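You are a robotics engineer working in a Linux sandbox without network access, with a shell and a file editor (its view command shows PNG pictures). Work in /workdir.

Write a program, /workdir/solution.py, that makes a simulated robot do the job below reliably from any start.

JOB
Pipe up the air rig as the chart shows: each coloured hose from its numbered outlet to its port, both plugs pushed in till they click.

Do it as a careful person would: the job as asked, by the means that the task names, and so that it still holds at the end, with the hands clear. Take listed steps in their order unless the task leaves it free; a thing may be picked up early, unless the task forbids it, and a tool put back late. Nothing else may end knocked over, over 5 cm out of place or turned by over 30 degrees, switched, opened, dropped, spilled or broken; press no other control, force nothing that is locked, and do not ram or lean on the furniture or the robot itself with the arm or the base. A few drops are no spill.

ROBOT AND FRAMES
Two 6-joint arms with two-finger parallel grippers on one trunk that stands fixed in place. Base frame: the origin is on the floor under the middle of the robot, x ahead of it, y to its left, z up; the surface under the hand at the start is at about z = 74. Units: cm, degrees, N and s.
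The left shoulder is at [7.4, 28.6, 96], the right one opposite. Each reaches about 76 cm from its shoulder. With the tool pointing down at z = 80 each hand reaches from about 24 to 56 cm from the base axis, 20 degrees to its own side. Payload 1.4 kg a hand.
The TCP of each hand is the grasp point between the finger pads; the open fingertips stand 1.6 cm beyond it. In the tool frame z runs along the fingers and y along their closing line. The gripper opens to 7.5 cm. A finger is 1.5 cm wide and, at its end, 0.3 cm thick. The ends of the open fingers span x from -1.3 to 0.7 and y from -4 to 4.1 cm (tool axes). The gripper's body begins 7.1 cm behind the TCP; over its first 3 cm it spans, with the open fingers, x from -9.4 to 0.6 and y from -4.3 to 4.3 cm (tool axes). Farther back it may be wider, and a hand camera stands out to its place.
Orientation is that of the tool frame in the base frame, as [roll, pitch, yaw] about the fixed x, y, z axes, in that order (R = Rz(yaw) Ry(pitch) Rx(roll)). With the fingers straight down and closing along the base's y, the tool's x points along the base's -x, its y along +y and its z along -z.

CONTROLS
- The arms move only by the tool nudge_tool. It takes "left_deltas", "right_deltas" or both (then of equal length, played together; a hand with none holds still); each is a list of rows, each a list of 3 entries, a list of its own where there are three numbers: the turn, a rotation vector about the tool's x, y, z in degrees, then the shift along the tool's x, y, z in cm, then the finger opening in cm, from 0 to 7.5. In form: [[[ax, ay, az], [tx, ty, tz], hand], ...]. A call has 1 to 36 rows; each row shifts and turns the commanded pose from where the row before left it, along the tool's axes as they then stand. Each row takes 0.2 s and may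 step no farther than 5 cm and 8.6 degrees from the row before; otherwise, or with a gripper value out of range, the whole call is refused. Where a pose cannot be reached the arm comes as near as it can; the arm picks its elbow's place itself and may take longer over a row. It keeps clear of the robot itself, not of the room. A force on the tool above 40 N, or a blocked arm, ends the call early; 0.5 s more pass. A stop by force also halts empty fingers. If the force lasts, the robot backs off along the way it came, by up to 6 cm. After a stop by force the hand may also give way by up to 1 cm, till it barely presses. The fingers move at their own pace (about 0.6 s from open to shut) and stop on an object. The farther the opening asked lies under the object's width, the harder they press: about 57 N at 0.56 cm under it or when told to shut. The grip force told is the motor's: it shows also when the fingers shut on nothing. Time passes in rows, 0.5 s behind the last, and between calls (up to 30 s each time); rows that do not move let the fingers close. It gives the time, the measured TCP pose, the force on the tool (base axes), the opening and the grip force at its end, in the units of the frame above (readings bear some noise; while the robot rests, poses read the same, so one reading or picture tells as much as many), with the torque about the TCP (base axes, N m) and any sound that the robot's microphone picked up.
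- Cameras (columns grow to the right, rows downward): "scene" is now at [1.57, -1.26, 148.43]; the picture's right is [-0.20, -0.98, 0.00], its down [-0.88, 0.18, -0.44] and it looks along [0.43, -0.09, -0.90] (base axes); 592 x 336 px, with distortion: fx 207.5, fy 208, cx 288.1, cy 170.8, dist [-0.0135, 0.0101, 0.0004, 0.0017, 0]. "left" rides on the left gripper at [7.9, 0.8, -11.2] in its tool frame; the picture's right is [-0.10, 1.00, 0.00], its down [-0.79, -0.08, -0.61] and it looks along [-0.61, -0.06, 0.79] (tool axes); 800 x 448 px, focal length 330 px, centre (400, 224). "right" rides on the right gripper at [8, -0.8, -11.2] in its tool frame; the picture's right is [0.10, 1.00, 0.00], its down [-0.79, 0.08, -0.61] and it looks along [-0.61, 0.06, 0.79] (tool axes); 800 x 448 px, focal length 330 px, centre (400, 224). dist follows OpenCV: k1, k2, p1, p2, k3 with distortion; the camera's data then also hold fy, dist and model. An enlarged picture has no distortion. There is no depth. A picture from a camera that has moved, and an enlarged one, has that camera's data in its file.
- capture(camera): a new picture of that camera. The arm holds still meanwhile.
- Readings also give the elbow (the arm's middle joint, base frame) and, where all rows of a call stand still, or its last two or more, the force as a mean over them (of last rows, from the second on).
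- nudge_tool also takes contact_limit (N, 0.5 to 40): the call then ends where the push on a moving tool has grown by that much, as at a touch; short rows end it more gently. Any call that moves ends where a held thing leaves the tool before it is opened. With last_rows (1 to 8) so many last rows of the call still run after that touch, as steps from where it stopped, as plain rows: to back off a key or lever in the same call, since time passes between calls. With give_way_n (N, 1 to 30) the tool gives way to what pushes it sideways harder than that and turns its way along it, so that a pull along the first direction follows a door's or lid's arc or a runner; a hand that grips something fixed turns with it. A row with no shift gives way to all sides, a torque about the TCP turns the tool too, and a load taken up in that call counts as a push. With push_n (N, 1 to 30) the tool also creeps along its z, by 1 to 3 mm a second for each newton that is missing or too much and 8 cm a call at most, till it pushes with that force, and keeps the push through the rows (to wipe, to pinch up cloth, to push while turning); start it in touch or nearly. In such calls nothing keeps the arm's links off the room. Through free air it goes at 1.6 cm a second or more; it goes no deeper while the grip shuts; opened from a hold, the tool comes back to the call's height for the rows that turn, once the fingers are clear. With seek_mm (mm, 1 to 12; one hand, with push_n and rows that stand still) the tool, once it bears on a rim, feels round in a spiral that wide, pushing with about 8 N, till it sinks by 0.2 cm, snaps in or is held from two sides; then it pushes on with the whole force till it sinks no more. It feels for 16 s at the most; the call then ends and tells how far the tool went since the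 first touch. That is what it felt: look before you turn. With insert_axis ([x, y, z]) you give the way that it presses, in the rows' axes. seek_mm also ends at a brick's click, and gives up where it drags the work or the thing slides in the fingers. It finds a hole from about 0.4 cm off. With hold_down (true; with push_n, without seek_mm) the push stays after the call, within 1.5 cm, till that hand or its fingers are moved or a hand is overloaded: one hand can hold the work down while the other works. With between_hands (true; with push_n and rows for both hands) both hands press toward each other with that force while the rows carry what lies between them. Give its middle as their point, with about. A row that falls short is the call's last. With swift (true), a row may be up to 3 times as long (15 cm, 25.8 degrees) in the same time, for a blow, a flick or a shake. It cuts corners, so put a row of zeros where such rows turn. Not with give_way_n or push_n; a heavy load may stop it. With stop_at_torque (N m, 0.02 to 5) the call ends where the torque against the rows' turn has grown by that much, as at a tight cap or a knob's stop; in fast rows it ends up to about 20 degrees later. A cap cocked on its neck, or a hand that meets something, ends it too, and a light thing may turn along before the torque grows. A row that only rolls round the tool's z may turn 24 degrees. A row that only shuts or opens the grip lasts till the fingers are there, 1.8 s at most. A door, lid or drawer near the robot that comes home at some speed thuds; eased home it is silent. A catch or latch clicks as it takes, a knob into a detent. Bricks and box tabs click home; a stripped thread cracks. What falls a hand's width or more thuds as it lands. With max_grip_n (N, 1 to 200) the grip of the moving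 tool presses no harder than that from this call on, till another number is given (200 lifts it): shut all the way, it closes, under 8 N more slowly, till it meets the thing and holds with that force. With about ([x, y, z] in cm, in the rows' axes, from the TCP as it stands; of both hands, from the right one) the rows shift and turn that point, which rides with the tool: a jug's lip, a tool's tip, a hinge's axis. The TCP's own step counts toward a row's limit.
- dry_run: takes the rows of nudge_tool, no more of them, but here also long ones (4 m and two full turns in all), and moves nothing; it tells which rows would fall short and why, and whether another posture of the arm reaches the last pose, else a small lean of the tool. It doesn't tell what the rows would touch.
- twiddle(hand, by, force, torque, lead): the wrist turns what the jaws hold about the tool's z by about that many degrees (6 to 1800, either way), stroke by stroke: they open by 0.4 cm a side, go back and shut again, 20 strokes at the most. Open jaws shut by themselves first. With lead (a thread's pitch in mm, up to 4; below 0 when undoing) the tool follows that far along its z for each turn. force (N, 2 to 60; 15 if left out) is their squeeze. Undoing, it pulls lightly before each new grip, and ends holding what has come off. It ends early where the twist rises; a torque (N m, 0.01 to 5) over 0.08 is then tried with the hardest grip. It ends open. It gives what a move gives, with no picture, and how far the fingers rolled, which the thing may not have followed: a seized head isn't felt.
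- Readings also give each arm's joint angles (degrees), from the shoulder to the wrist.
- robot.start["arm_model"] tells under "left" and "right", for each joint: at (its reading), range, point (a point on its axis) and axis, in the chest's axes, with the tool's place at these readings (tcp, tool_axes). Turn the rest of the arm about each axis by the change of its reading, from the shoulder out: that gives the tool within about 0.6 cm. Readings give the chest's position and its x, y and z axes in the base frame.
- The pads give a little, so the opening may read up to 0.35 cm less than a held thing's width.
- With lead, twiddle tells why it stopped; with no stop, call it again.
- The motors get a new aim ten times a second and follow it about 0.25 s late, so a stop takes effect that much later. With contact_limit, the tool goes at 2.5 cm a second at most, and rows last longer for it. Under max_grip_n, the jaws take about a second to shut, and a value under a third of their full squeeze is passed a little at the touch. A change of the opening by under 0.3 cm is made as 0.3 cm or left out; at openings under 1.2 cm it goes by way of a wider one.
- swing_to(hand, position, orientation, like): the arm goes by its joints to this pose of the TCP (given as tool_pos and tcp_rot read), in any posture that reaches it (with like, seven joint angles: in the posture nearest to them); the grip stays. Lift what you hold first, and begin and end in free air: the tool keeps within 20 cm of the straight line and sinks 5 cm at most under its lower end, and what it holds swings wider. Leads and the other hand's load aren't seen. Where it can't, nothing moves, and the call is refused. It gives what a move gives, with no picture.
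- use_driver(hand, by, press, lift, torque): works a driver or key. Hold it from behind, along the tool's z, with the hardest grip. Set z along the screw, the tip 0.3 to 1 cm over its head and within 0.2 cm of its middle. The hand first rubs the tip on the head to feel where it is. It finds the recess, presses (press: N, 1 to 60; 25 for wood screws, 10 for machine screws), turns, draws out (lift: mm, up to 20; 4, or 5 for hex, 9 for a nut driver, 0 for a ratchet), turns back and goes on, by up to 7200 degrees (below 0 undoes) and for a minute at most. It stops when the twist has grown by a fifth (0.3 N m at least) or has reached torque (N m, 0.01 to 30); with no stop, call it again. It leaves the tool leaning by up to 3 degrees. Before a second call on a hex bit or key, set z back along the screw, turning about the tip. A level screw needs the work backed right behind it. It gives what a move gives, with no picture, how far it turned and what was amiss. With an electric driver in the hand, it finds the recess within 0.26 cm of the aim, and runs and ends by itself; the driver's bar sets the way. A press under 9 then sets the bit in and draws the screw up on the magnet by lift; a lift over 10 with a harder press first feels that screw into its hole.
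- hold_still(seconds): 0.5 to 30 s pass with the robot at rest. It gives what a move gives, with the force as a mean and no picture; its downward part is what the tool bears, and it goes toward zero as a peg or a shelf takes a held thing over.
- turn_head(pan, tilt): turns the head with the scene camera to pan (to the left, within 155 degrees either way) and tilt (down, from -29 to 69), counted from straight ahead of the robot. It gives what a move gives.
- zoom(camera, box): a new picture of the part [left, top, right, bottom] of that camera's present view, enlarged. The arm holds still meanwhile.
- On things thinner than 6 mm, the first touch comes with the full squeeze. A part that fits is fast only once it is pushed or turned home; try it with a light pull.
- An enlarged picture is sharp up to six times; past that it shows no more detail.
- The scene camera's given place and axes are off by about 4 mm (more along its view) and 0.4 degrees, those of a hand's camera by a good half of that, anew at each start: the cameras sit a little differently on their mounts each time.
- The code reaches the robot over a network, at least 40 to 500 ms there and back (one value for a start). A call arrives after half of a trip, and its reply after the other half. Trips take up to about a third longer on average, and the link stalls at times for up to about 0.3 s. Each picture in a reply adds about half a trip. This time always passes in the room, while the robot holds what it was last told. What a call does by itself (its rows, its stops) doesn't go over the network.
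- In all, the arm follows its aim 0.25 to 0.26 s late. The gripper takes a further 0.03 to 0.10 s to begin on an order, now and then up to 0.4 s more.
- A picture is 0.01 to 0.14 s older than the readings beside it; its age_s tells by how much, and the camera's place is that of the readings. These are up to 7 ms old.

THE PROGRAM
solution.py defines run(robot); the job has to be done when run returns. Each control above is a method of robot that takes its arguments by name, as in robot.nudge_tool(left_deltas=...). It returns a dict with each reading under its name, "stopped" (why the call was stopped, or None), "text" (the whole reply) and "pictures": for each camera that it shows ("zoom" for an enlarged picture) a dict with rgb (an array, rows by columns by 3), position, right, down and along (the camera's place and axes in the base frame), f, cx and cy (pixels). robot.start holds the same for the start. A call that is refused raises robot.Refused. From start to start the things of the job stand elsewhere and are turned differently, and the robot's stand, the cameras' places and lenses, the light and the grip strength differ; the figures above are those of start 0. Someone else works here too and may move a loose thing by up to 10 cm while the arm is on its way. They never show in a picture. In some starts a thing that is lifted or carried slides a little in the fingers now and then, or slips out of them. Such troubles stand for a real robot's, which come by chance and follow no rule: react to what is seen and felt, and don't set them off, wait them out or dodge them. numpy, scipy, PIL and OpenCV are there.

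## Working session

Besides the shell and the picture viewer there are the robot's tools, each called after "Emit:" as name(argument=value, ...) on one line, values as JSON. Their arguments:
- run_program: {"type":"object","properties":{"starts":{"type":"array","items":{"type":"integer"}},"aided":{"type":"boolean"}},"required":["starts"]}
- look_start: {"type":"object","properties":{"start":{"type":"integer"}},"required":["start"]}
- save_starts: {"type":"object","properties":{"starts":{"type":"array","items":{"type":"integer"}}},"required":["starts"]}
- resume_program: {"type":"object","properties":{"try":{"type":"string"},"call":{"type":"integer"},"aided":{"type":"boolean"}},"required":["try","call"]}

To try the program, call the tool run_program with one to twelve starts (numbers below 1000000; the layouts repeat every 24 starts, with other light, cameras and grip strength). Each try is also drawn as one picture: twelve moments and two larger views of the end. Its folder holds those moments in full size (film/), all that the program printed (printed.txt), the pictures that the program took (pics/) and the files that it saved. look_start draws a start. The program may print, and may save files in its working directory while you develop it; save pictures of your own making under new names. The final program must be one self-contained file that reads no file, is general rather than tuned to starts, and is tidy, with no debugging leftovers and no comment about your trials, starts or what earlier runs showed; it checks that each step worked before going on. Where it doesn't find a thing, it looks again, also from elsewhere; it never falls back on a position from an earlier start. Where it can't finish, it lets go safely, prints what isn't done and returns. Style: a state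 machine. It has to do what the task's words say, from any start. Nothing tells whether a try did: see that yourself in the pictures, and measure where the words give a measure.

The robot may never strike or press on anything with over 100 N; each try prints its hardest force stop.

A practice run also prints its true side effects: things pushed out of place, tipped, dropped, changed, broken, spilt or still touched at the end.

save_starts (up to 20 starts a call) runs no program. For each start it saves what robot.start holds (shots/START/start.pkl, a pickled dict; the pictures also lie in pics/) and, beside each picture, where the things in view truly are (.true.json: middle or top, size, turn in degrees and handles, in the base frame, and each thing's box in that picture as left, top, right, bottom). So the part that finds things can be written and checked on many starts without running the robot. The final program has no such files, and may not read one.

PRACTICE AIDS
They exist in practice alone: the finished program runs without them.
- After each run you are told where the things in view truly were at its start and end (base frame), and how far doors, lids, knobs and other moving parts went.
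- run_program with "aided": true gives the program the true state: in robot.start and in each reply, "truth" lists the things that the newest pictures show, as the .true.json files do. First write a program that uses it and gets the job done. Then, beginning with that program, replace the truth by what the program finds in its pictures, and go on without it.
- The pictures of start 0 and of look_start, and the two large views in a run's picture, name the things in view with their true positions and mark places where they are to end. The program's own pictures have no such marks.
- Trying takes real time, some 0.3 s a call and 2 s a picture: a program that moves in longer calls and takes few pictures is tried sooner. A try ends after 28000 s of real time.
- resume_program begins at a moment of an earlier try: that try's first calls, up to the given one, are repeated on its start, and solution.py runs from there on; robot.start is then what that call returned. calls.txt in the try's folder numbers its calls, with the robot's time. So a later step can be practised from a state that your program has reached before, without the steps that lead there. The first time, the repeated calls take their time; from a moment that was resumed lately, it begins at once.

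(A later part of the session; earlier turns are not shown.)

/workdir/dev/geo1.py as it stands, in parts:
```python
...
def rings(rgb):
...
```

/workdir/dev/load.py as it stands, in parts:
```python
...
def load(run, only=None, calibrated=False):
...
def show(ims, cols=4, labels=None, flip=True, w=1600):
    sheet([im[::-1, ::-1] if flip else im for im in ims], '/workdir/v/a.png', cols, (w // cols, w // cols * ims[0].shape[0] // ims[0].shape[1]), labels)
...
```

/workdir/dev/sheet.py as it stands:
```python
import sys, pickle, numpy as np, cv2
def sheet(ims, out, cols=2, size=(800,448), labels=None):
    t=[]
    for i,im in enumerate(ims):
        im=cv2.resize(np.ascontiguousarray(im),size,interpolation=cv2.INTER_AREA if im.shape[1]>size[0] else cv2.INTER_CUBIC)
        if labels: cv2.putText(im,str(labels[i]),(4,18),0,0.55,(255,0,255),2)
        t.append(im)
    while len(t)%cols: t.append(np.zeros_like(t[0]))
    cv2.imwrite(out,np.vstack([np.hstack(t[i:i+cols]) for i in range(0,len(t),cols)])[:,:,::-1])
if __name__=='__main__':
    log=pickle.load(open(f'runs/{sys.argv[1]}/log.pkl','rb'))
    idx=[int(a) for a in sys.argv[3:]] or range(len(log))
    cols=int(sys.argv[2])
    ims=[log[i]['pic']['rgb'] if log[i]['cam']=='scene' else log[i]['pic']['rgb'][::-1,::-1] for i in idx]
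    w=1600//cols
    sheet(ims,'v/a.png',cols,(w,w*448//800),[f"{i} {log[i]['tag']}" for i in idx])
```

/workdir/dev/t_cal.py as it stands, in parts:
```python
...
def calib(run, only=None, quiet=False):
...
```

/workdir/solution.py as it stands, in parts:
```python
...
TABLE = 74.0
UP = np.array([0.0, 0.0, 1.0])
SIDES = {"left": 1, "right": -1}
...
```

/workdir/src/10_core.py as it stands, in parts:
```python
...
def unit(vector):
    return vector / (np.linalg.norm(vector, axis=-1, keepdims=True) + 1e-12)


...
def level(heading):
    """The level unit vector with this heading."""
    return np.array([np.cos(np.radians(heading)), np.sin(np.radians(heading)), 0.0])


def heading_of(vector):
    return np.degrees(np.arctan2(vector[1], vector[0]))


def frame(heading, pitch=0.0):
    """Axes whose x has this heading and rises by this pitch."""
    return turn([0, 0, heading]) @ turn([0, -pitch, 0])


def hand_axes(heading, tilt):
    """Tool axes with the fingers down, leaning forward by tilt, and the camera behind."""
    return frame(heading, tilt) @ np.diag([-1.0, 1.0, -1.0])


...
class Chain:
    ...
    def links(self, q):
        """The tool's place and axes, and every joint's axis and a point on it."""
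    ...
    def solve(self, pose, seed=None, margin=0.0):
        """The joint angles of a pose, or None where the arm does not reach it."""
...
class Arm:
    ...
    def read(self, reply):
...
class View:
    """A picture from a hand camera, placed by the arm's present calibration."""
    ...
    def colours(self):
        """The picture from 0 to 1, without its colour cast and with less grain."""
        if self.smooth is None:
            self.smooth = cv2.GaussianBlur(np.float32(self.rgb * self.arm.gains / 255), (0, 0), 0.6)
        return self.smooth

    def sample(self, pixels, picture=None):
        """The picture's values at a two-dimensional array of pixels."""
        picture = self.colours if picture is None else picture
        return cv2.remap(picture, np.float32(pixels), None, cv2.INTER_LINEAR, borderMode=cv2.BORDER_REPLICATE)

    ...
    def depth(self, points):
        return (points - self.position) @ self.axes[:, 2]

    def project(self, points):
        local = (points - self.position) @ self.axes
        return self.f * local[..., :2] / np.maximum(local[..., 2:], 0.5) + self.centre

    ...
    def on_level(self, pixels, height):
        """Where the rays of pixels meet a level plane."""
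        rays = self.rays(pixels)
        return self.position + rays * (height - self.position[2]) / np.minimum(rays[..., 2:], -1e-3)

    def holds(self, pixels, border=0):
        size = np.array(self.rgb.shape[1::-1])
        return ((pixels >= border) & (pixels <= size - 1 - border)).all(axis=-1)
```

```bash
cd /workdir; cat > src/30_plug.py <<'E'

# ---------------------------------------------------------------- plugs

COLOURS = ("blue", "red", "yellow", "black", "green")
HOSE_RADIUS = 0.28
SLEEVE_RADIUS = 0.65
TIP = 3.1  # from the sleeve's middle to the tip of the nose
TAIL = 1.9  # and to where the hose begins


def tint(rgb, colour):
    """How much each pixel has of a hose colour, however bright the light; for black, how dark it is."""
    red, green, blue = np.moveaxis(np.log(rgb + np.float32(0.03)), -1, 0)
    if colour == "red":
        return red - green - 0.5 * np.abs(green - blue)
    if colour == "green":
        return green - np.maximum(red, blue)
    if colour == "blue":
        return blue - red
    if colour == "yellow":
        return np.minimum(red, green) - blue - 0.1
    return -np.maximum(np.maximum(red, green), blue)


def plug_part(sides, *rings):
    """The corners of a convex part of the plug, from (place along the axis, radius) of its rings."""
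    angles = (np.arange(sides) + 0.5) * 2 * np.pi / sides
    return np.vstack([np.c_[np.full(sides, x), r * np.cos(angles), r * np.sin(angles)] for x, r in rings])


PLUG_PARTS = [  # from the hose to the nose: corners, and whether it has the hose's colour
    (plug_part(12, (-TAIL - 1.0, HOSE_RADIUS), (-TAIL, HOSE_RADIUS)), True),
    (plug_part(16, (-TAIL, 0.33), (-1.1, 0.47)), False),
    (plug_part(8, (-1.1, 0.7), (1.1, 0.7)), True),
    (plug_part(16, (1.1, 0.6), (1.6, 0.6)), False),
    (plug_part(16, (1.6, 0.3), (TIP - 0.15, 0.3), (TIP, 0.2)), False),
]


class Plug:
    """A plug's colour and pose: the middle of its sleeve, and axes with x toward the nose."""

    def __init__(self, colour, place, axes, score=0.0):
        self.colour, self.place, self.axes, self.score = colour, place, axes, score

    @property
    def heading(self):
        return heading_of(self.axes[:, 0])

    def point(self, along):
        return self.place + along * self.axes[:, 0]

    def outline(self, view, spacing=0.14):
        """Points on the plug's edges that a view shows (plug axes), the edges' directions, and their kind:
        1 where the hose's colour lies inside the edge, -1 where it lies outside, 0 between greys."""
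        camera = (view.position - self.place) @ self.axes
        parts = sorted(PLUG_PARTS, key=lambda part: max(part[0][:, 0].min() - camera[0], camera[0] - part[0][:, 0].max()))
        hulls = []
        for corners, _ in parts:
            pixels = view.project(self.place + corners @ self.axes.T)
            order = cv2.convexHull(np.float32(pixels), returnPoints=False)[:, 0]
            hulls.append((corners[order], pixels[order]))
        scale = view.f / np.linalg.norm(camera)
        found = []
        for k, (corners, pixels) in enumerate(hulls):
            lengths = np.linalg.norm(np.roll(pixels, -1, axis=0) - pixels, axis=1)
            marks = np.arange(spacing / 2, lengths.sum() / scale, spacing) * scale
            side = np.searchsorted(np.cumsum(lengths), marks)
            ways = (np.roll(corners, -1, axis=0) - corners)[side]
            points = corners[side] + ways * (1 - (np.cumsum(lengths)[side] - marks) / lengths[side])[:, None]
            spots = view.project(self.place + points @ self.axes.T)
            within = [depth_inside(other, spots) / scale for _, other in hulls]
            shown = points[:, 0] > -TAIL - 0.95
            for nearer in within[:k]:
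                shown &= nearer < -0.03
            behind = np.zeros(len(points))
            for other in range(len(parts) - 1, k, -1):
                behind[within[other] > 0.02] = parts[other][1]
            kind = parts[k][1] - behind
            shown &= (kind != 0) | (not parts[k][1])
            found.append((points[shown], unit(ways[shown]), kind[shown]))
        return [np.concatenate(column) for column in zip(*found)]


def depth_inside(polygon, spots):
    """How far spots lie inside a convex polygon; below zero outside it."""
    sides = unit(np.roll(polygon, -1, axis=0) - polygon)
    away = spots[:, None] - polygon
    return (sides[:, 0] * away[..., 1] - sides[:, 1] * away[..., 0]).min(axis=1)


class Edges:
    """The edges of a view round a plug, blurred by some length, to hold poses of the plug against."""

    def __init__(self, view, plug, blur):
        self.view = view
        scale = view.f / np.linalg.norm(plug.place - view.position)
        middle = view.project(plug.place)
        self.corner = np.clip(middle - 6 * scale, 0, np.array(view.rgb.shape[1::-1]) - 8).astype(int)
        end = np.maximum(middle + 6 * scale, self.corner + 8).astype(int)
        crop = view.colours[self.corner[1]:end[1], self.corner[0]:end[0]]
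        sigma = max(blur * scale, 0.5)
        layers = cv2.GaussianBlur(np.dstack([tint(crop, plug.colour), tint(crop, "black")]), (0, 0), sigma)
        slopes = [cv2.Sobel(layers, cv2.CV_32F, dx, 1 - dx) for dx in (1, 0)]
        self.slopes = np.dstack(slopes) * np.float32(np.hypot(sigma, 0.8) * 2.5 / 8)
        self.points, self.ways, self.kind = plug.outline(view)

    def scores(self, places, axes):
        """How well the outline lies on edges for each of many poses, from 0 to 1."""
        points = places[:, None] + self.points @ axes.transpose(0, 2, 1)
        pixels = self.view.project(points)
        ways = unit(self.view.project(points + 0.1 * self.ways @ axes.transpose(0, 2, 1)) - pixels)
        slopes = self.view.sample(pixels - self.corner, self.slopes)
        inward = slopes[..., 2:] * ways[..., :1] - slopes[..., :2] * ways[..., 1:]
        hue = inward[..., 0] * self.kind
        grey = np.abs(inward[..., 1])
        fits = np.where(self.kind != 0, hue / (np.abs(hue) + 0.3), 0.6 * grey / (grey + 0.15))
        return (fits * self.view.holds(pixels, 1)).sum(axis=1) / np.where(self.kind != 0, 1.0, 0.6).sum()


def fit_plug(views, plug, spread, blurs=(0.2, 0.1, 0.04), draws=150):
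    """The pose near a plug's that best suits the views. The spread says how far it may lie off:
    along, to the left and up (plug axes), then by turns about the left and the up axis."""
    random = np.random.default_rng(0)
    spread = np.array(spread, float)
    mean, cover = np.zeros(5), np.diag(spread ** 2 + 1e-10)
    best = plug

    def poses(changes):
        turns = Rotation.from_rotvec(np.c_[0 * changes[:, 0], changes[:, 3:]], degrees=True).as_matrix()
        return plug.place + changes[:, :3] @ plug.axes.T, plug.axes @ turns

    for blur in blurs:
        edges = [Edges(view, best, blur) for view in views]
        for _ in range(4):
            changes = np.vstack([mean, random.multivariate_normal(mean, cover, draws, method="cholesky")])
            scores = np.mean([edge.scores(*poses(changes)) for edge in edges], axis=0)
            ranks = np.argsort(-scores + 0.002 * ((changes / (spread + 1e-5)) ** 2).sum(axis=1))
            elite = changes[ranks[:draws // 8]]
            cover = 0.8 * (elite - mean).T @ (elite - mean) / len(elite) + 0.2 * cover
            mean = elite[:draws // 20].mean(axis=0)
        places, axes = poses(mean[None])
        best = Plug(plug.colour, places[0], axes[0], np.mean([edge.scores(places, axes)[0] for edge in edges]))
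        cover = cover + np.diag((0.15 * spread) ** 2) * blur / blurs[0]
    return best

E
cd dev; cat >> load.py <<'E'
def draw_plug(im, v, p, k=1):
    pts, ways, kind = p.outline(v)
    for u, c in zip(v.project(p.place + pts @ p.axes.T), kind):
        cv2.circle(im, tuple(np.int32(((u + 0.5) * k - 0.5) * 16)), 20, {1: (0, 255, 255), -1: (255, 0, 255), 0: (0, 255, 0)}[int(c)], -1, cv2.LINE_AA, 4)
    return im
def tplug(t):
    A = frame(t['yaw'] + 90); return Plug(t['name'].split()[0], np.array(t['centre']) - 0.6 * A[:, 0] + [0, 0, 0.05], A)
E
cat > t_plug.py <<'E'
from t_cal import *
arms,V,rig=calib('017_start0',quiet=True)
ims=[]
for i in (11,13,15):
    v=V[i]; m=tint(v.colours,'red')>0.5; m=cv2.morphologyEx(np.uint8(m),cv2.MORPH_OPEN,np.ones((70,70)))
    u=np.argwhere(m).mean(0)[::-1]; p=Plug('red',v.on_level(u,74.65),frame(0))
    t=time.time(); p=fit_plug([v],p,[.3,.2,.4,2,4]); print(p.place,p.heading,p.axes[2,0]*57,p.score,time.time()-t)
    ims.append(draw_plug(v.rgb.copy(),v,p))
v=V[20]; p=Plug('blue',v.on_level(np.array([799-322,447-332.]),74.65),frame(13)); p=fit_plug([v],p,[.3,.2,.4,2,4]); print(p.place,p.heading,p.score); ims.append(draw_plug(v.rgb.copy(),v,p))
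show(ims,2)
E
python t_plug.py
```

```text
[ 39.48 -28.55  74.49] 0.32054918424892276 -0.09536642990489753 0.40272951859702594 0.10571980476379395
[ 39.47 -28.84  75.  ] -1.6287149352243973 -0.016135978031040055 0.5318324200361506 0.12876415252685547
[ 39.32 -29.15  74.83] 0.011975303984325848 -2.12647441925214 0.5247937064630448 0.1305680274963379
[ 37.71 -13.03  74.84] 8.437450875177678 0.5798073775295303
```

View /workdir/v/a.png

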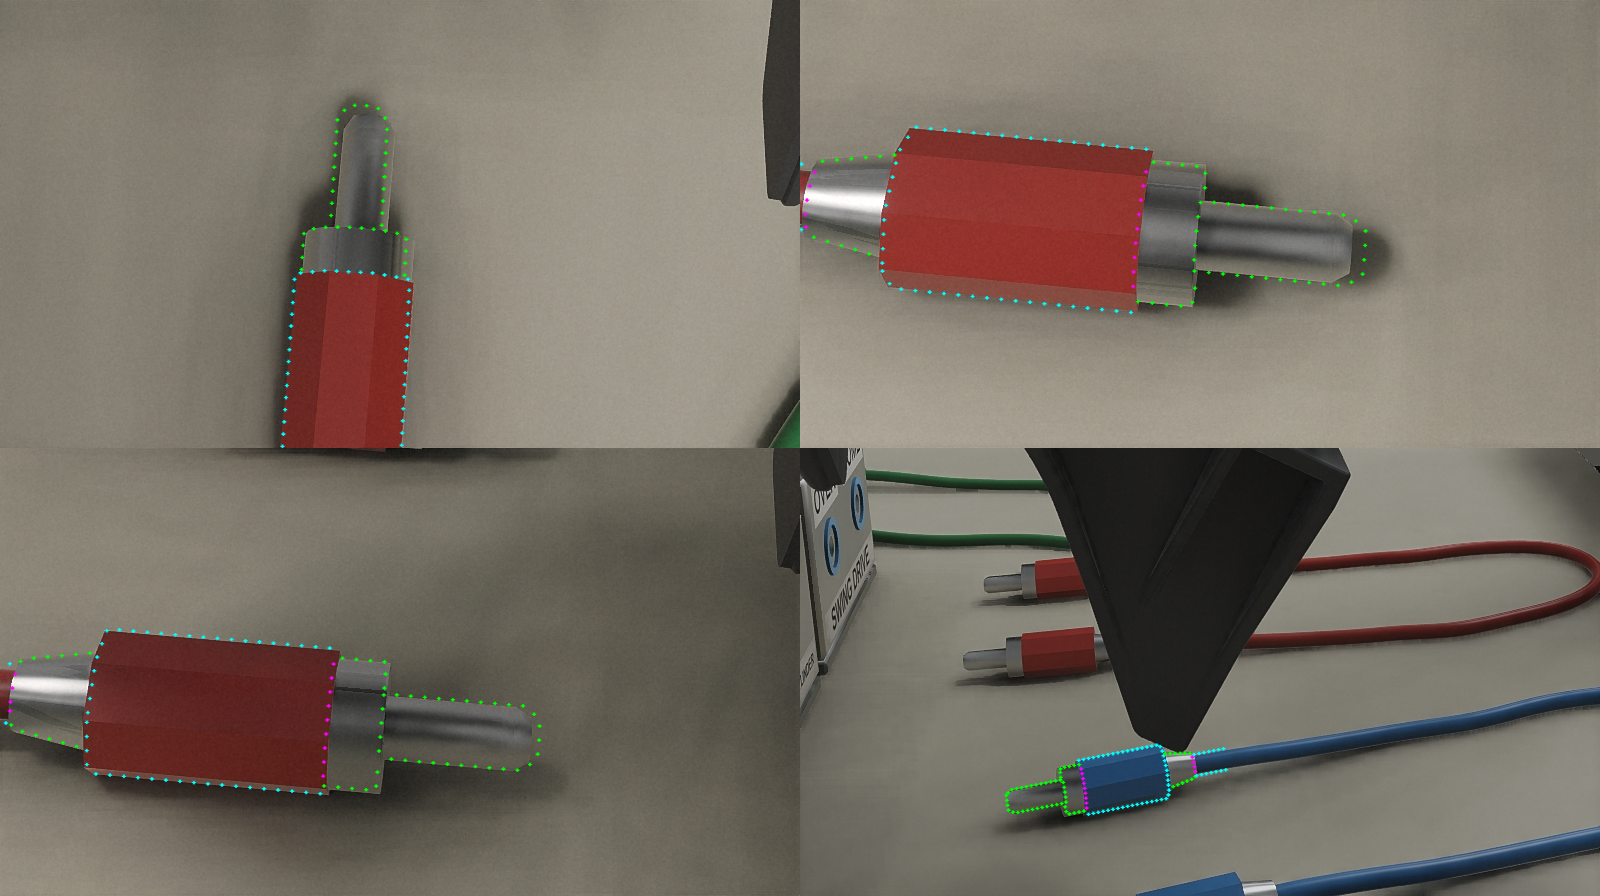

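```bash
cd /workdir/dev; cat > t_geom.py <<'E'
from t_cal import *
import load as L
from scipy.optimize import minimize
arms,V,rig=calib('017_start0',quiet=True)
P=[]
for i in (11,13,15):
    v=V[i]; m=tint(v.colours,'red')>0.5; m=cv2.morphologyEx(np.uint8(m),cv2.MORPH_OPEN,np.ones((70,70)))
    u=np.argwhere(m).mean(0)[::-1]; P.append((v,fit_plug([v],Plug('red',v.on_level(u,74.65),frame(0)),[.3,.2,.4,2,4])))
v=V[20]; P.append((v,fit_plug([v],Plug('blue',v.on_level(np.array([799-322,447-332.]),74.65),frame(13)),[.3,.2,.4,2,4])))
# in-hand zooms of run 007
log=pickle.load(open('/workdir/runs/007_start0/log.pkl','rb'))
for i in (3,4,6):
    l=log[i]; a=arms['right']; a.read(l['r']); v=View(a,l['pic'])
    p=Plug('red',v.tool[0]+v.tool[1]@[-0.2,0,0.9],v.tool[1]@hand_axes(0,30).T); p=fit_plug([v],p,[.3,.2,.3,3,2]); P.append((v,p))
g=dict(tail=1.9,t0=.33,t1=.47,h=1.1,c=1.6,cr=.6,nr=.3,tip=3.0,ch=.15,tr=.2,hr=.28)
def setg(g):
    L.TAIL=g['tail']
    L.PLUG_PARTS[:]=[(plug_part(12,(-g['tail']-1,g['hr']),(-g['tail'],g['hr'])),True),(plug_part(16,(-g['tail'],g['t0']),(-g['h'],g['t1'])),False),(plug_part(8,(-g['h'],.7036),(g['h'],.7036)),True),(plug_part(16,(g['h'],g['cr']),(g['c'],g['cr'])),False),(plug_part(16,(g['c'],g['nr']),(g['tip']-g['ch'],g['nr']),(g['tip'],g['tr'])),False)]
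for it in range(5):
    setg(g); P=[(v,fit_plug([v],p,[.08,.05,.1,1,1],(0.04,0.02),400)) for v,p in P]
    E=[Edges(v,p,0.02) for v,p in P]
    def sc(g):
        setg(g); s=0
        for e,(v,p) in zip(E,P):
            e.points,e.ways,e.kind=p.outline(v,0.03); s+=e.scores(p.place[None],p.axes[None])[0]
        return s/len(P)
    for k in g:
        c=g[k]+np.arange(-6,7)*0.01; g[k]=round(float(c[np.argmax([sc({**g,k:x}) for x in c])]),3)
    print(g,sc(g))
for v,p in P: print(p.place,p.heading,p.axes[2,0]*57,p.score)
show([draw_plug(v.rgb.copy(),v,p) for v,p in (P[1],P[4],P[5],P[6])],2)
E
time python t_geom.py
```

```text
{'tail': 1.91, 't0': 0.34, 't1': 0.47, 'h': 1.12, 'c': 1.62, 'cr': 0.6, 'nr': 0.3, 'tip': 2.99, 'ch': 0.16, 'tr': 0.2, 'hr': 0.22} 0.473576397753763
{'tail': 1.92, 't0': 0.35, 't1': 0.47, 'h': 1.13, 'c': 1.62, 'cr': 0.61, 'nr': 0.3, 'tip': 3.0, 'ch': 0.19, 'tr': 0.2, 'hr': 0.22} 0.4931349548040154
{'tail': 1.92, 't0': 0.36, 't1': 0.47, 'h': 1.13, 'c': 1.62, 'cr': 0.61, 'nr': 0.3, 'tip': 3.02, 'ch': 0.2, 'tr': 0.2, 'hr': 0.23} 0.4979730429767172
{'tail': 1.92, 't0': 0.36, 't1': 0.47, 'h': 1.13, 'c': 1.63, 'cr': 0.61, 'nr': 0.3, 'tip': 3.03, 'ch': 0.21, 'tr': 0.2, 'hr': 0.22} 0.5001045694498565
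{'tail': 1.92, 't0': 0.36, 't1': 0.47, 'h': 1.13, 'c': 1.63, 'cr': 0.61, 'nr': 0.3, 'tip': 3.03, 'ch': 0.19, 'tr': 0.19, 'hr': 0.22} 0.5007519848362756
[ 39.42 -28.56  74.64] -1.1747662754495636 -0.18995618352617957 0.377074962464454
[ 39.43 -28.79  74.83] -1.134526858682761 -1.343770016956486 0.554973157406111
[ 39.33 -29.15  74.81] -1.1399006582131326 -1.1984248303697485 0.5103026098364983
[ 37.7 -12.9  74.9] 8.000985808417301 -2.0790028157858313 0.5749470528678164
[ 39.9  -21.42  74.52] -1.1071702917107877 0.053001963351930026 0.5365481348057144
[ 39.97 -21.5   74.46] -0.9948197455285197 -2.754605151467654 0.4841376380716406
[ 39.78 -21.55  78.18] -0.6143992113270824 -2.7501939397197126 0.47499742709042
real	0m16.566s
user	0m15.930s
sys	0m0.252s
```

View /workdir/v/a.png

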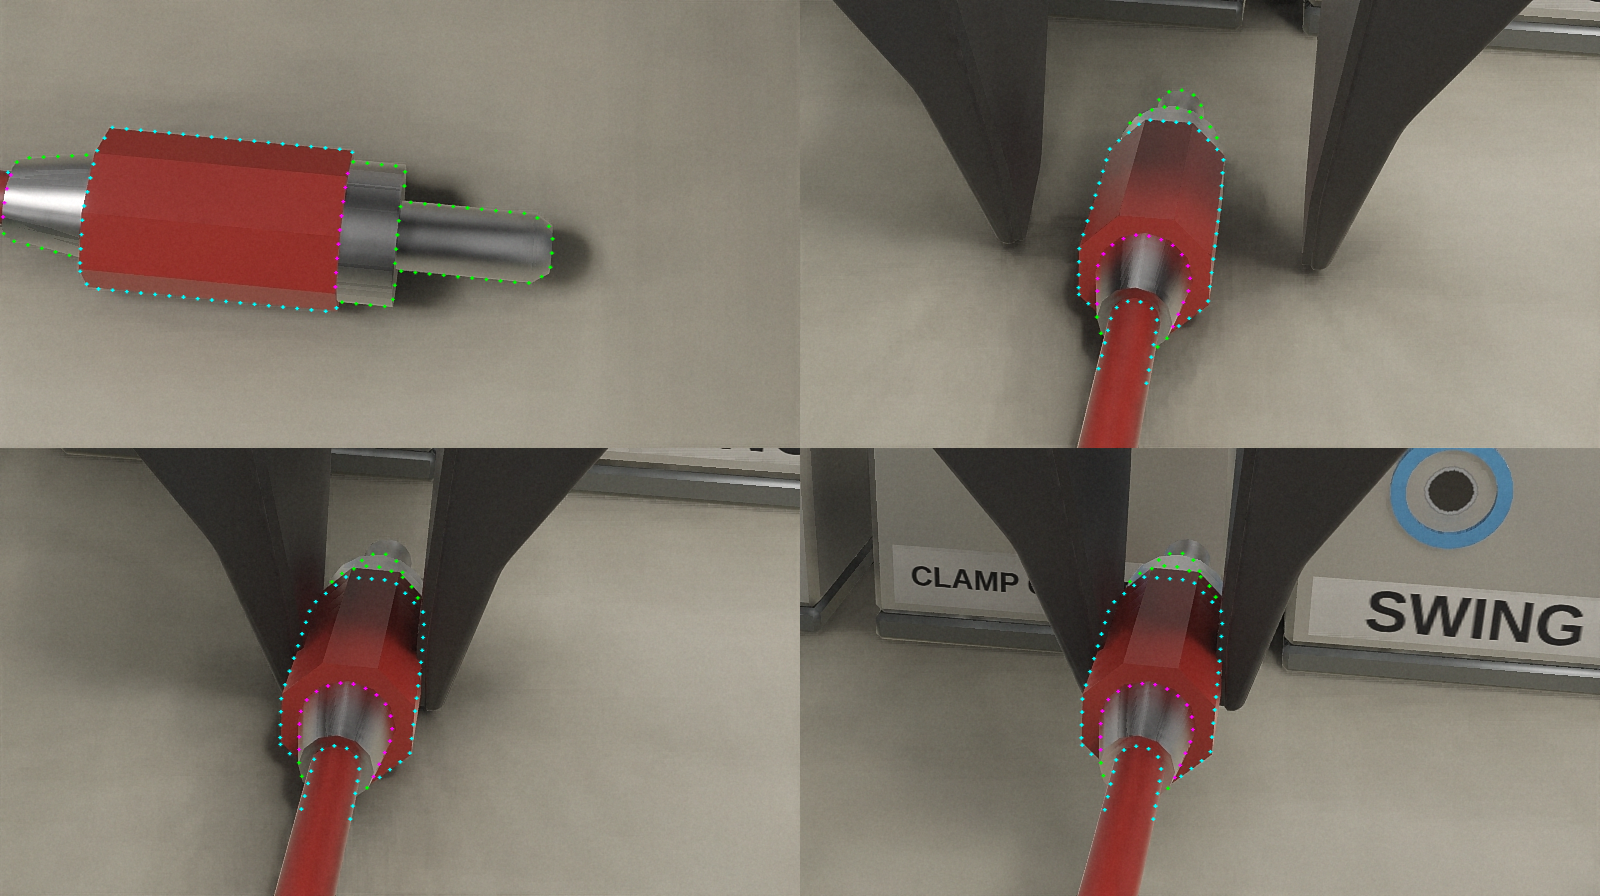

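```bash
cd /workdir/dev; python - <<'E'
s=open('/workdir/src/30_plug.py').read()
a=s.index('PLUG_PARTS = [');b=s.index('class Plug:')
s=s[:a]+'''PLUG_PARTS = [  # from the hose to the nose: corners, and whether it has the hose's colour
    (plug_part(12, (-TAIL - 1.0, HOSE_RADIUS), (-TAIL - 0.02, HOSE_RADIUS)), True),
    (plug_part(16, (-TAIL - 0.02, 0.34), (-TAIL, 0.34)), True),
    (plug_part(16, (-TAIL, 0.36), (-1.13, 0.47)), False),
    (plug_part(8, (-1.13, 0.704), (1.13, 0.704)), True),
    (plug_part(16, (1.13, 0.61), (1.63, 0.61)), False),
    (plug_part(16, (1.63, 0.3), (TIP - 0.2, 0.3), (TIP, 0.2)), False),
]


'''+s[b:]
s=s.replace('HOSE_RADIUS = 0.28','HOSE_RADIUS = 0.25').replace('TIP = 3.1 ','TIP = 3.03 ').replace('TAIL = 1.9 ','TAIL = 1.92 ')
open('/workdir/src/30_plug.py','w').write(s)
E
cat > t_grip.py <<'E'
from t_cal import *
arms,V,rig=calib('017_start0',quiet=True)
R=V[16].tool
# side view of the right gripper, resampled on its finger plane (tool x, z)
ims=[]
for i,y in ((18,2.0),(22,2.0)):
    v=V[i]; x,z=np.meshgrid(np.arange(-14,14,1/28),np.arange(-20,4,1/28))
    im=v.sample(v.project(R[0]+np.dstack([x,0*x+y,z])@R[1].T)); im=np.uint8(np.clip(im**0.6*300,0,255))
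    for k in range(-14,14,2): cv2.line(im,((k+14)*28,0),((k+14)*28,999),(255,255,0) if k else (255,0,0),1); cv2.putText(im,str(k),((k+14)*28+2,12),0,.4,(255,0,0))
    for k in range(-20,4,2): cv2.line(im,(0,(k+20)*28),(999,(k+20)*28),(255,255,0) if k else (255,0,0),1); cv2.putText(im,str(k),(2,(k+20)*28-2),0,.4,(255,0,0))
    ims.append(im)
top=np.hstack(ims); 
own=[np.uint8(np.clip((V[i].rgb/255.)**0.6*300,0,255)) for i in (25,28)]
for im in own:
    for k in range(0,800,50): cv2.line(im,(k,0),(k,448),(255,255,0),1); cv2.putText(im,str(k),(k+2,12),0,.4,(255,0,0))
    for k in range(0,448,50): cv2.line(im,(0,k),(800,k),(255,255,0),1); cv2.putText(im,str(k),(2,k-2),0,.4,(255,0,0))
bot=np.hstack(own); top=np.pad(top,((0,0),(0,1600-top.shape[1]),(0,0)))
cv2.imwrite('/workdir/v/a.png',np.vstack([top,bot])[:,:,::-1]); print(V[25].opening,V[28].opening,V[25].given)
E
python t_grip.py
```

```text
0.0 7.49 (array([  8.  ,  -0.81, -11.17]), array([[ 0.1 , -0.79, -0.61],
       [ 1.  ,  0.08,  0.06],
       [-0.  , -0.61,  0.79]]))
```

View /workdir/v/a.png

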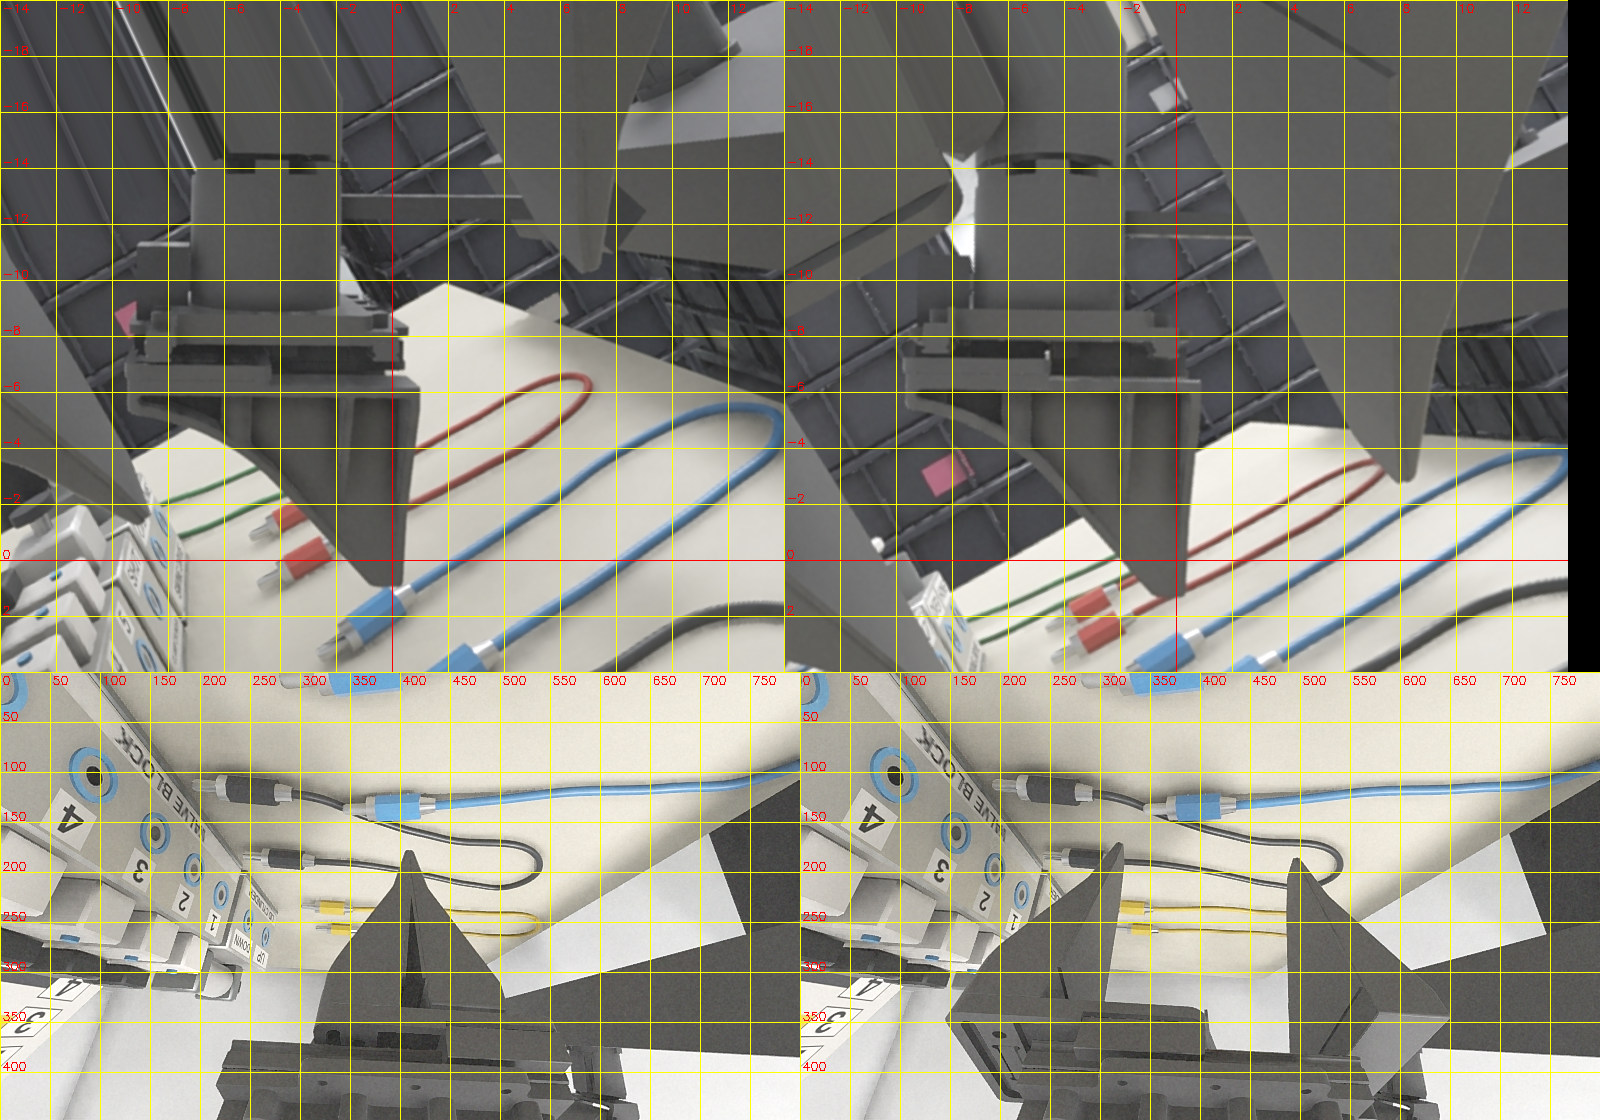

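```bash
cd /workdir; cat > src/40_bench.py <<'E'

# ---------------------------------------------------------------- the bench

BARE, OTHER, UNSEEN = 5, 6, 7  # labels beside those of the five colours


def box(xs, ys, zs):
    return np.array(list(itertools.product(xs, ys, zs)), float)


RIG_PARTS = [box((0, 6.6), (-28.8, 21.4), (-3.6, 2.9)), box((0.6, 6.6), (-29.2, 22.6), (2.9, 7.6))]  # rig axes


def gripper_parts(opening):
    """The corners of the gripper's convex parts, in tool axes."""
    parts = [box((-9.6, 0.7), (-4.6, 4.6), (-14.0, -6.6))]
    for side in (-1, 1):
        inner, tip, root = side * opening / 2, side * (opening / 2 + 0.35), side * (opening / 2 + 2.4)
        parts.append(np.vstack([box((-0.7, 0.4), (inner, tip), (1.6,)), box((0.9,), (inner, root), (-6.3,)),
                                box((-6.3,), (inner, root), (-4.7,))]))
        parts.append(box((-9.6, 0.9), (inner, root), (-7.5, -5.4)))
    return parts


def paint(canvas, view, corners, value, margin=0):
    """Fills the outline of a convex body in a picture."""
    if view.depth(corners).max() > 1:
        front, back = (corners[(view.depth(corners) > 1) == side] for side in (True, False))
        cuts = [a + (b - a) * (view.depth(a) - 1) / (view.depth(a) - view.depth(b)) for a in front for b in back]
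        hull = cv2.convexHull(np.int32(np.round(view.project(np.vstack([front] + cuts)))))
        cv2.fillConvexPoly(canvas, hull, value)
        if margin:
            cv2.polylines(canvas, [hull], True, value, 2 * margin)


def label_view(view, rig):
    """Gives each pixel a label: a hose colour's index, BARE bench, something OTHER, or UNSEEN."""
    colours = view.colours
    light = colours.max(axis=2)
    small = cv2.resize(light, None, fx=0.25, fy=0.25, interpolation=cv2.INTER_AREA)
    bench = cv2.morphologyEx(small, cv2.MORPH_CLOSE, cv2.getStructuringElement(cv2.MORPH_ELLIPSE, (17, 17)))
    bench = cv2.resize(cv2.blur(bench, (5, 5)), light.shape[::-1])
    labels = np.full(light.shape, OTHER, np.uint8)
    warmth = cv2.blur(colours[..., 0] - colours[..., 2], (5, 5)) / (light + 0.03)
    labels[(warmth > 0.04) & (light > 0.5 * bench)] = BARE
    labels[light < 0.42 * bench] = COLOURS.index("black")
    for colour, least in (("yellow", 0.4), ("green", 0.2), ("blue", 0.25), ("red", 0.3)):
        labels[tint(colours, colour) > least] = COLOURS.index(colour)
    for part in RIG_PARTS:
        paint(labels, view, rig.point(part), UNSEEN, 2)
    for part in gripper_parts(view.opening):
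        paint(labels, view, view.tool[0] + part @ view.tool[1].T, UNSEEN, 5)
    for arm in rig.arms.values():
        if arm is not view.arm:
            place, axes, _, joints = arm.chain.links(arm.q + arm.offset)
            paint(labels, view, place + box((-10, 10), (-7, 7), (-22, 2.5)) @ axes.T, UNSEEN, 5)
            paint(labels, view, (joints[2:5, None] + box(*[(-5, 5)] * 3)).reshape(-1, 3), UNSEEN, 5)
    rows, columns = np.indices(light.shape)
    ground = view.on_level(np.dstack([columns, rows]), TABLE)
    local = rig.local(ground)
    behind = (local[..., 0] > 3) & (local[..., 1] > -27) & (local[..., 1] < 20)
    far = np.linalg.norm(ground - view.position, axis=2) > 65
    labels[behind | far | (local[..., 0] > 26) | (ground[..., 0] < 14)] = UNSEEN
    return labels


def likeness(view, labels, colour, places, headings):
    """How well the labels suit a plug lying at each of these poses, up to 1."""
    marks = [(-0.8, 0, 1), (0, 0, 1), (0.8, 0, 1), (-0.6, 0.4, 1), (-0.6, -0.4, 1), (0.6, 0.4, 1), (0.6, -0.4, 1),
             (-2.6, 0, 2), (-3.2, 0, 2), (2.7, 0, -2), (3.6, 0, -2), (-2.7, 0.9, -1), (-2.7, -0.9, -1),
             (0, 1.4, -1), (0, -1.4, -1)]
    along, beside, weight = np.array(marks).T
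    ahead = level(headings).T if np.ndim(headings) == 0 else np.array([level(h) for h in headings])
    points = places[:, None] + along[:, None] * ahead[:, None] + beside[:, None] * np.cross(UP, ahead)[:, None]
    mask = cv2.GaussianBlur(np.float32(labels == COLOURS.index(colour)), (0, 0), 1.0)
    return view.sample(view.project(points), mask) @ weight / weight.clip(0).sum()


def spot_plugs(view, labels, colour, height=TABLE + SLEEVE_RADIUS):
    """The plugs of a colour that lie on the bench in a view, the likeliest first."""
    inside = cv2.distanceTransform(np.uint8(labels == COLOURS.index(colour)), cv2.DIST_L2, 5)
    pixels = np.argwhere((inside > 2.5) & (inside >= cv2.dilate(inside, np.ones((5, 5)))))[:, ::-1]
    places = view.on_level(pixels, height)
    widths = (2 * inside[pixels[:, 1], pixels[:, 0]] - 1) * view.depth(places) / view.f
    tried, plugs = [], []
    for k in np.argsort(-widths):
        if not 0.85 < widths[k] < 2.4 or len(tried) > 7 or any(np.linalg.norm(places[k] - p) < 1.3 for p in tried):
            continue
        tried.append(places[k])
        trials = box((-0.6, -0.3, 0, 0.3, 0.6), (-0.6, -0.3, 0, 0.3, 0.6), range(0, 360, 10))
        spots = places[k] + trials * [1, 1, 0]
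        likes = likeness(view, labels, colour, spots, trials[:, 2])
        if likes.max() > 0.5:
            best = likes.argmax()
            plug = fit_plug([view], Plug(colour, spots[best], frame(trials[best, 2])), [0.3, 0.2, 0, 0, 6], (0.15, 0.06), 80)
            plug.like = likes.max()
            plugs.append(plug)
    plugs.sort(key=lambda plug: -plug.score)
    return [p for k, p in enumerate(plugs) if all(np.linalg.norm(p.place - q.place) > 1.1 for q in plugs[:k])]

E
cd dev; cat > t_spot.py <<'E'
from t_cal import *
PAL=np.array([(0,100,255),(255,0,0),(255,220,0),(0,0,0),(0,170,0),(220,220,200),(255,0,255),(120,120,120)],np.uint8)
if __name__=='__main__':
  ims=[]
  for run,idx in (('016_start1',(2,1)),('016_start7',(9,8)),('016_start12',(2,0))):
    arms,V,rig=calib(run,quiet=True)
    for i in idx:
        v=V[i]; o=arms['right' if v.arm.side=='left' else 'left']; o.q=o.chain.solve((np.array([27,38*SIDES[o.side],97.]),hand_axes(0,5)))
        t=time.time(); lab=label_view(v,rig); im=np.uint8(PAL[lab]*0.6+v.rgb*0.4); t1=time.time()
        for c in COLOURS:
            for p in spot_plugs(v,lab,c):
                draw_plug(im,v,p); print(c,'%.2f/%.2f'%(p.score,p.like),end='; ')
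        print(t1-t,time.time()-t1); ims.append(im)
  show(ims,2)
E
python t_spot.py
```

```text
blue 0.60/0.91; red 0.55/0.96; red 0.55/0.93; black 0.62/0.86; black 0.61/0.95; green 0.41/0.95; 0.07719922065734863 0.19300365447998047
blue 0.61/1.00; blue 0.60/1.00; red 0.59/1.00; red 0.55/0.98; yellow 0.53/0.95; black 0.38/0.98; black 0.20/0.97; 0.07359075546264648 0.26107192039489746
blue 0.53/0.97; blue 0.53/0.91; red 0.50/0.93; black 0.65/0.90; black 0.63/0.88; green 0.43/0.84; 0.08459806442260742 0.17971253395080566
blue 0.59/1.00; blue 0.56/0.99; red 0.54/0.99; red 0.53/0.97; black 0.64/0.96; green 0.42/0.88; 0.0737161636352539 0.21341633796691895
blue 0.55/0.83; blue 0.53/0.98; red 0.46/0.93; black 0.56/0.84; black 0.18/0.83; black 0.17/0.82; green 0.37/0.76; 0.06781673431396484 0.2496168613433838
blue 0.57/0.99; red 0.54/0.97; red 0.53/0.98; yellow 0.48/0.92; black 0.60/0.96; black 0.56/0.92; 0.07941269874572754 0.20729398727416992
```

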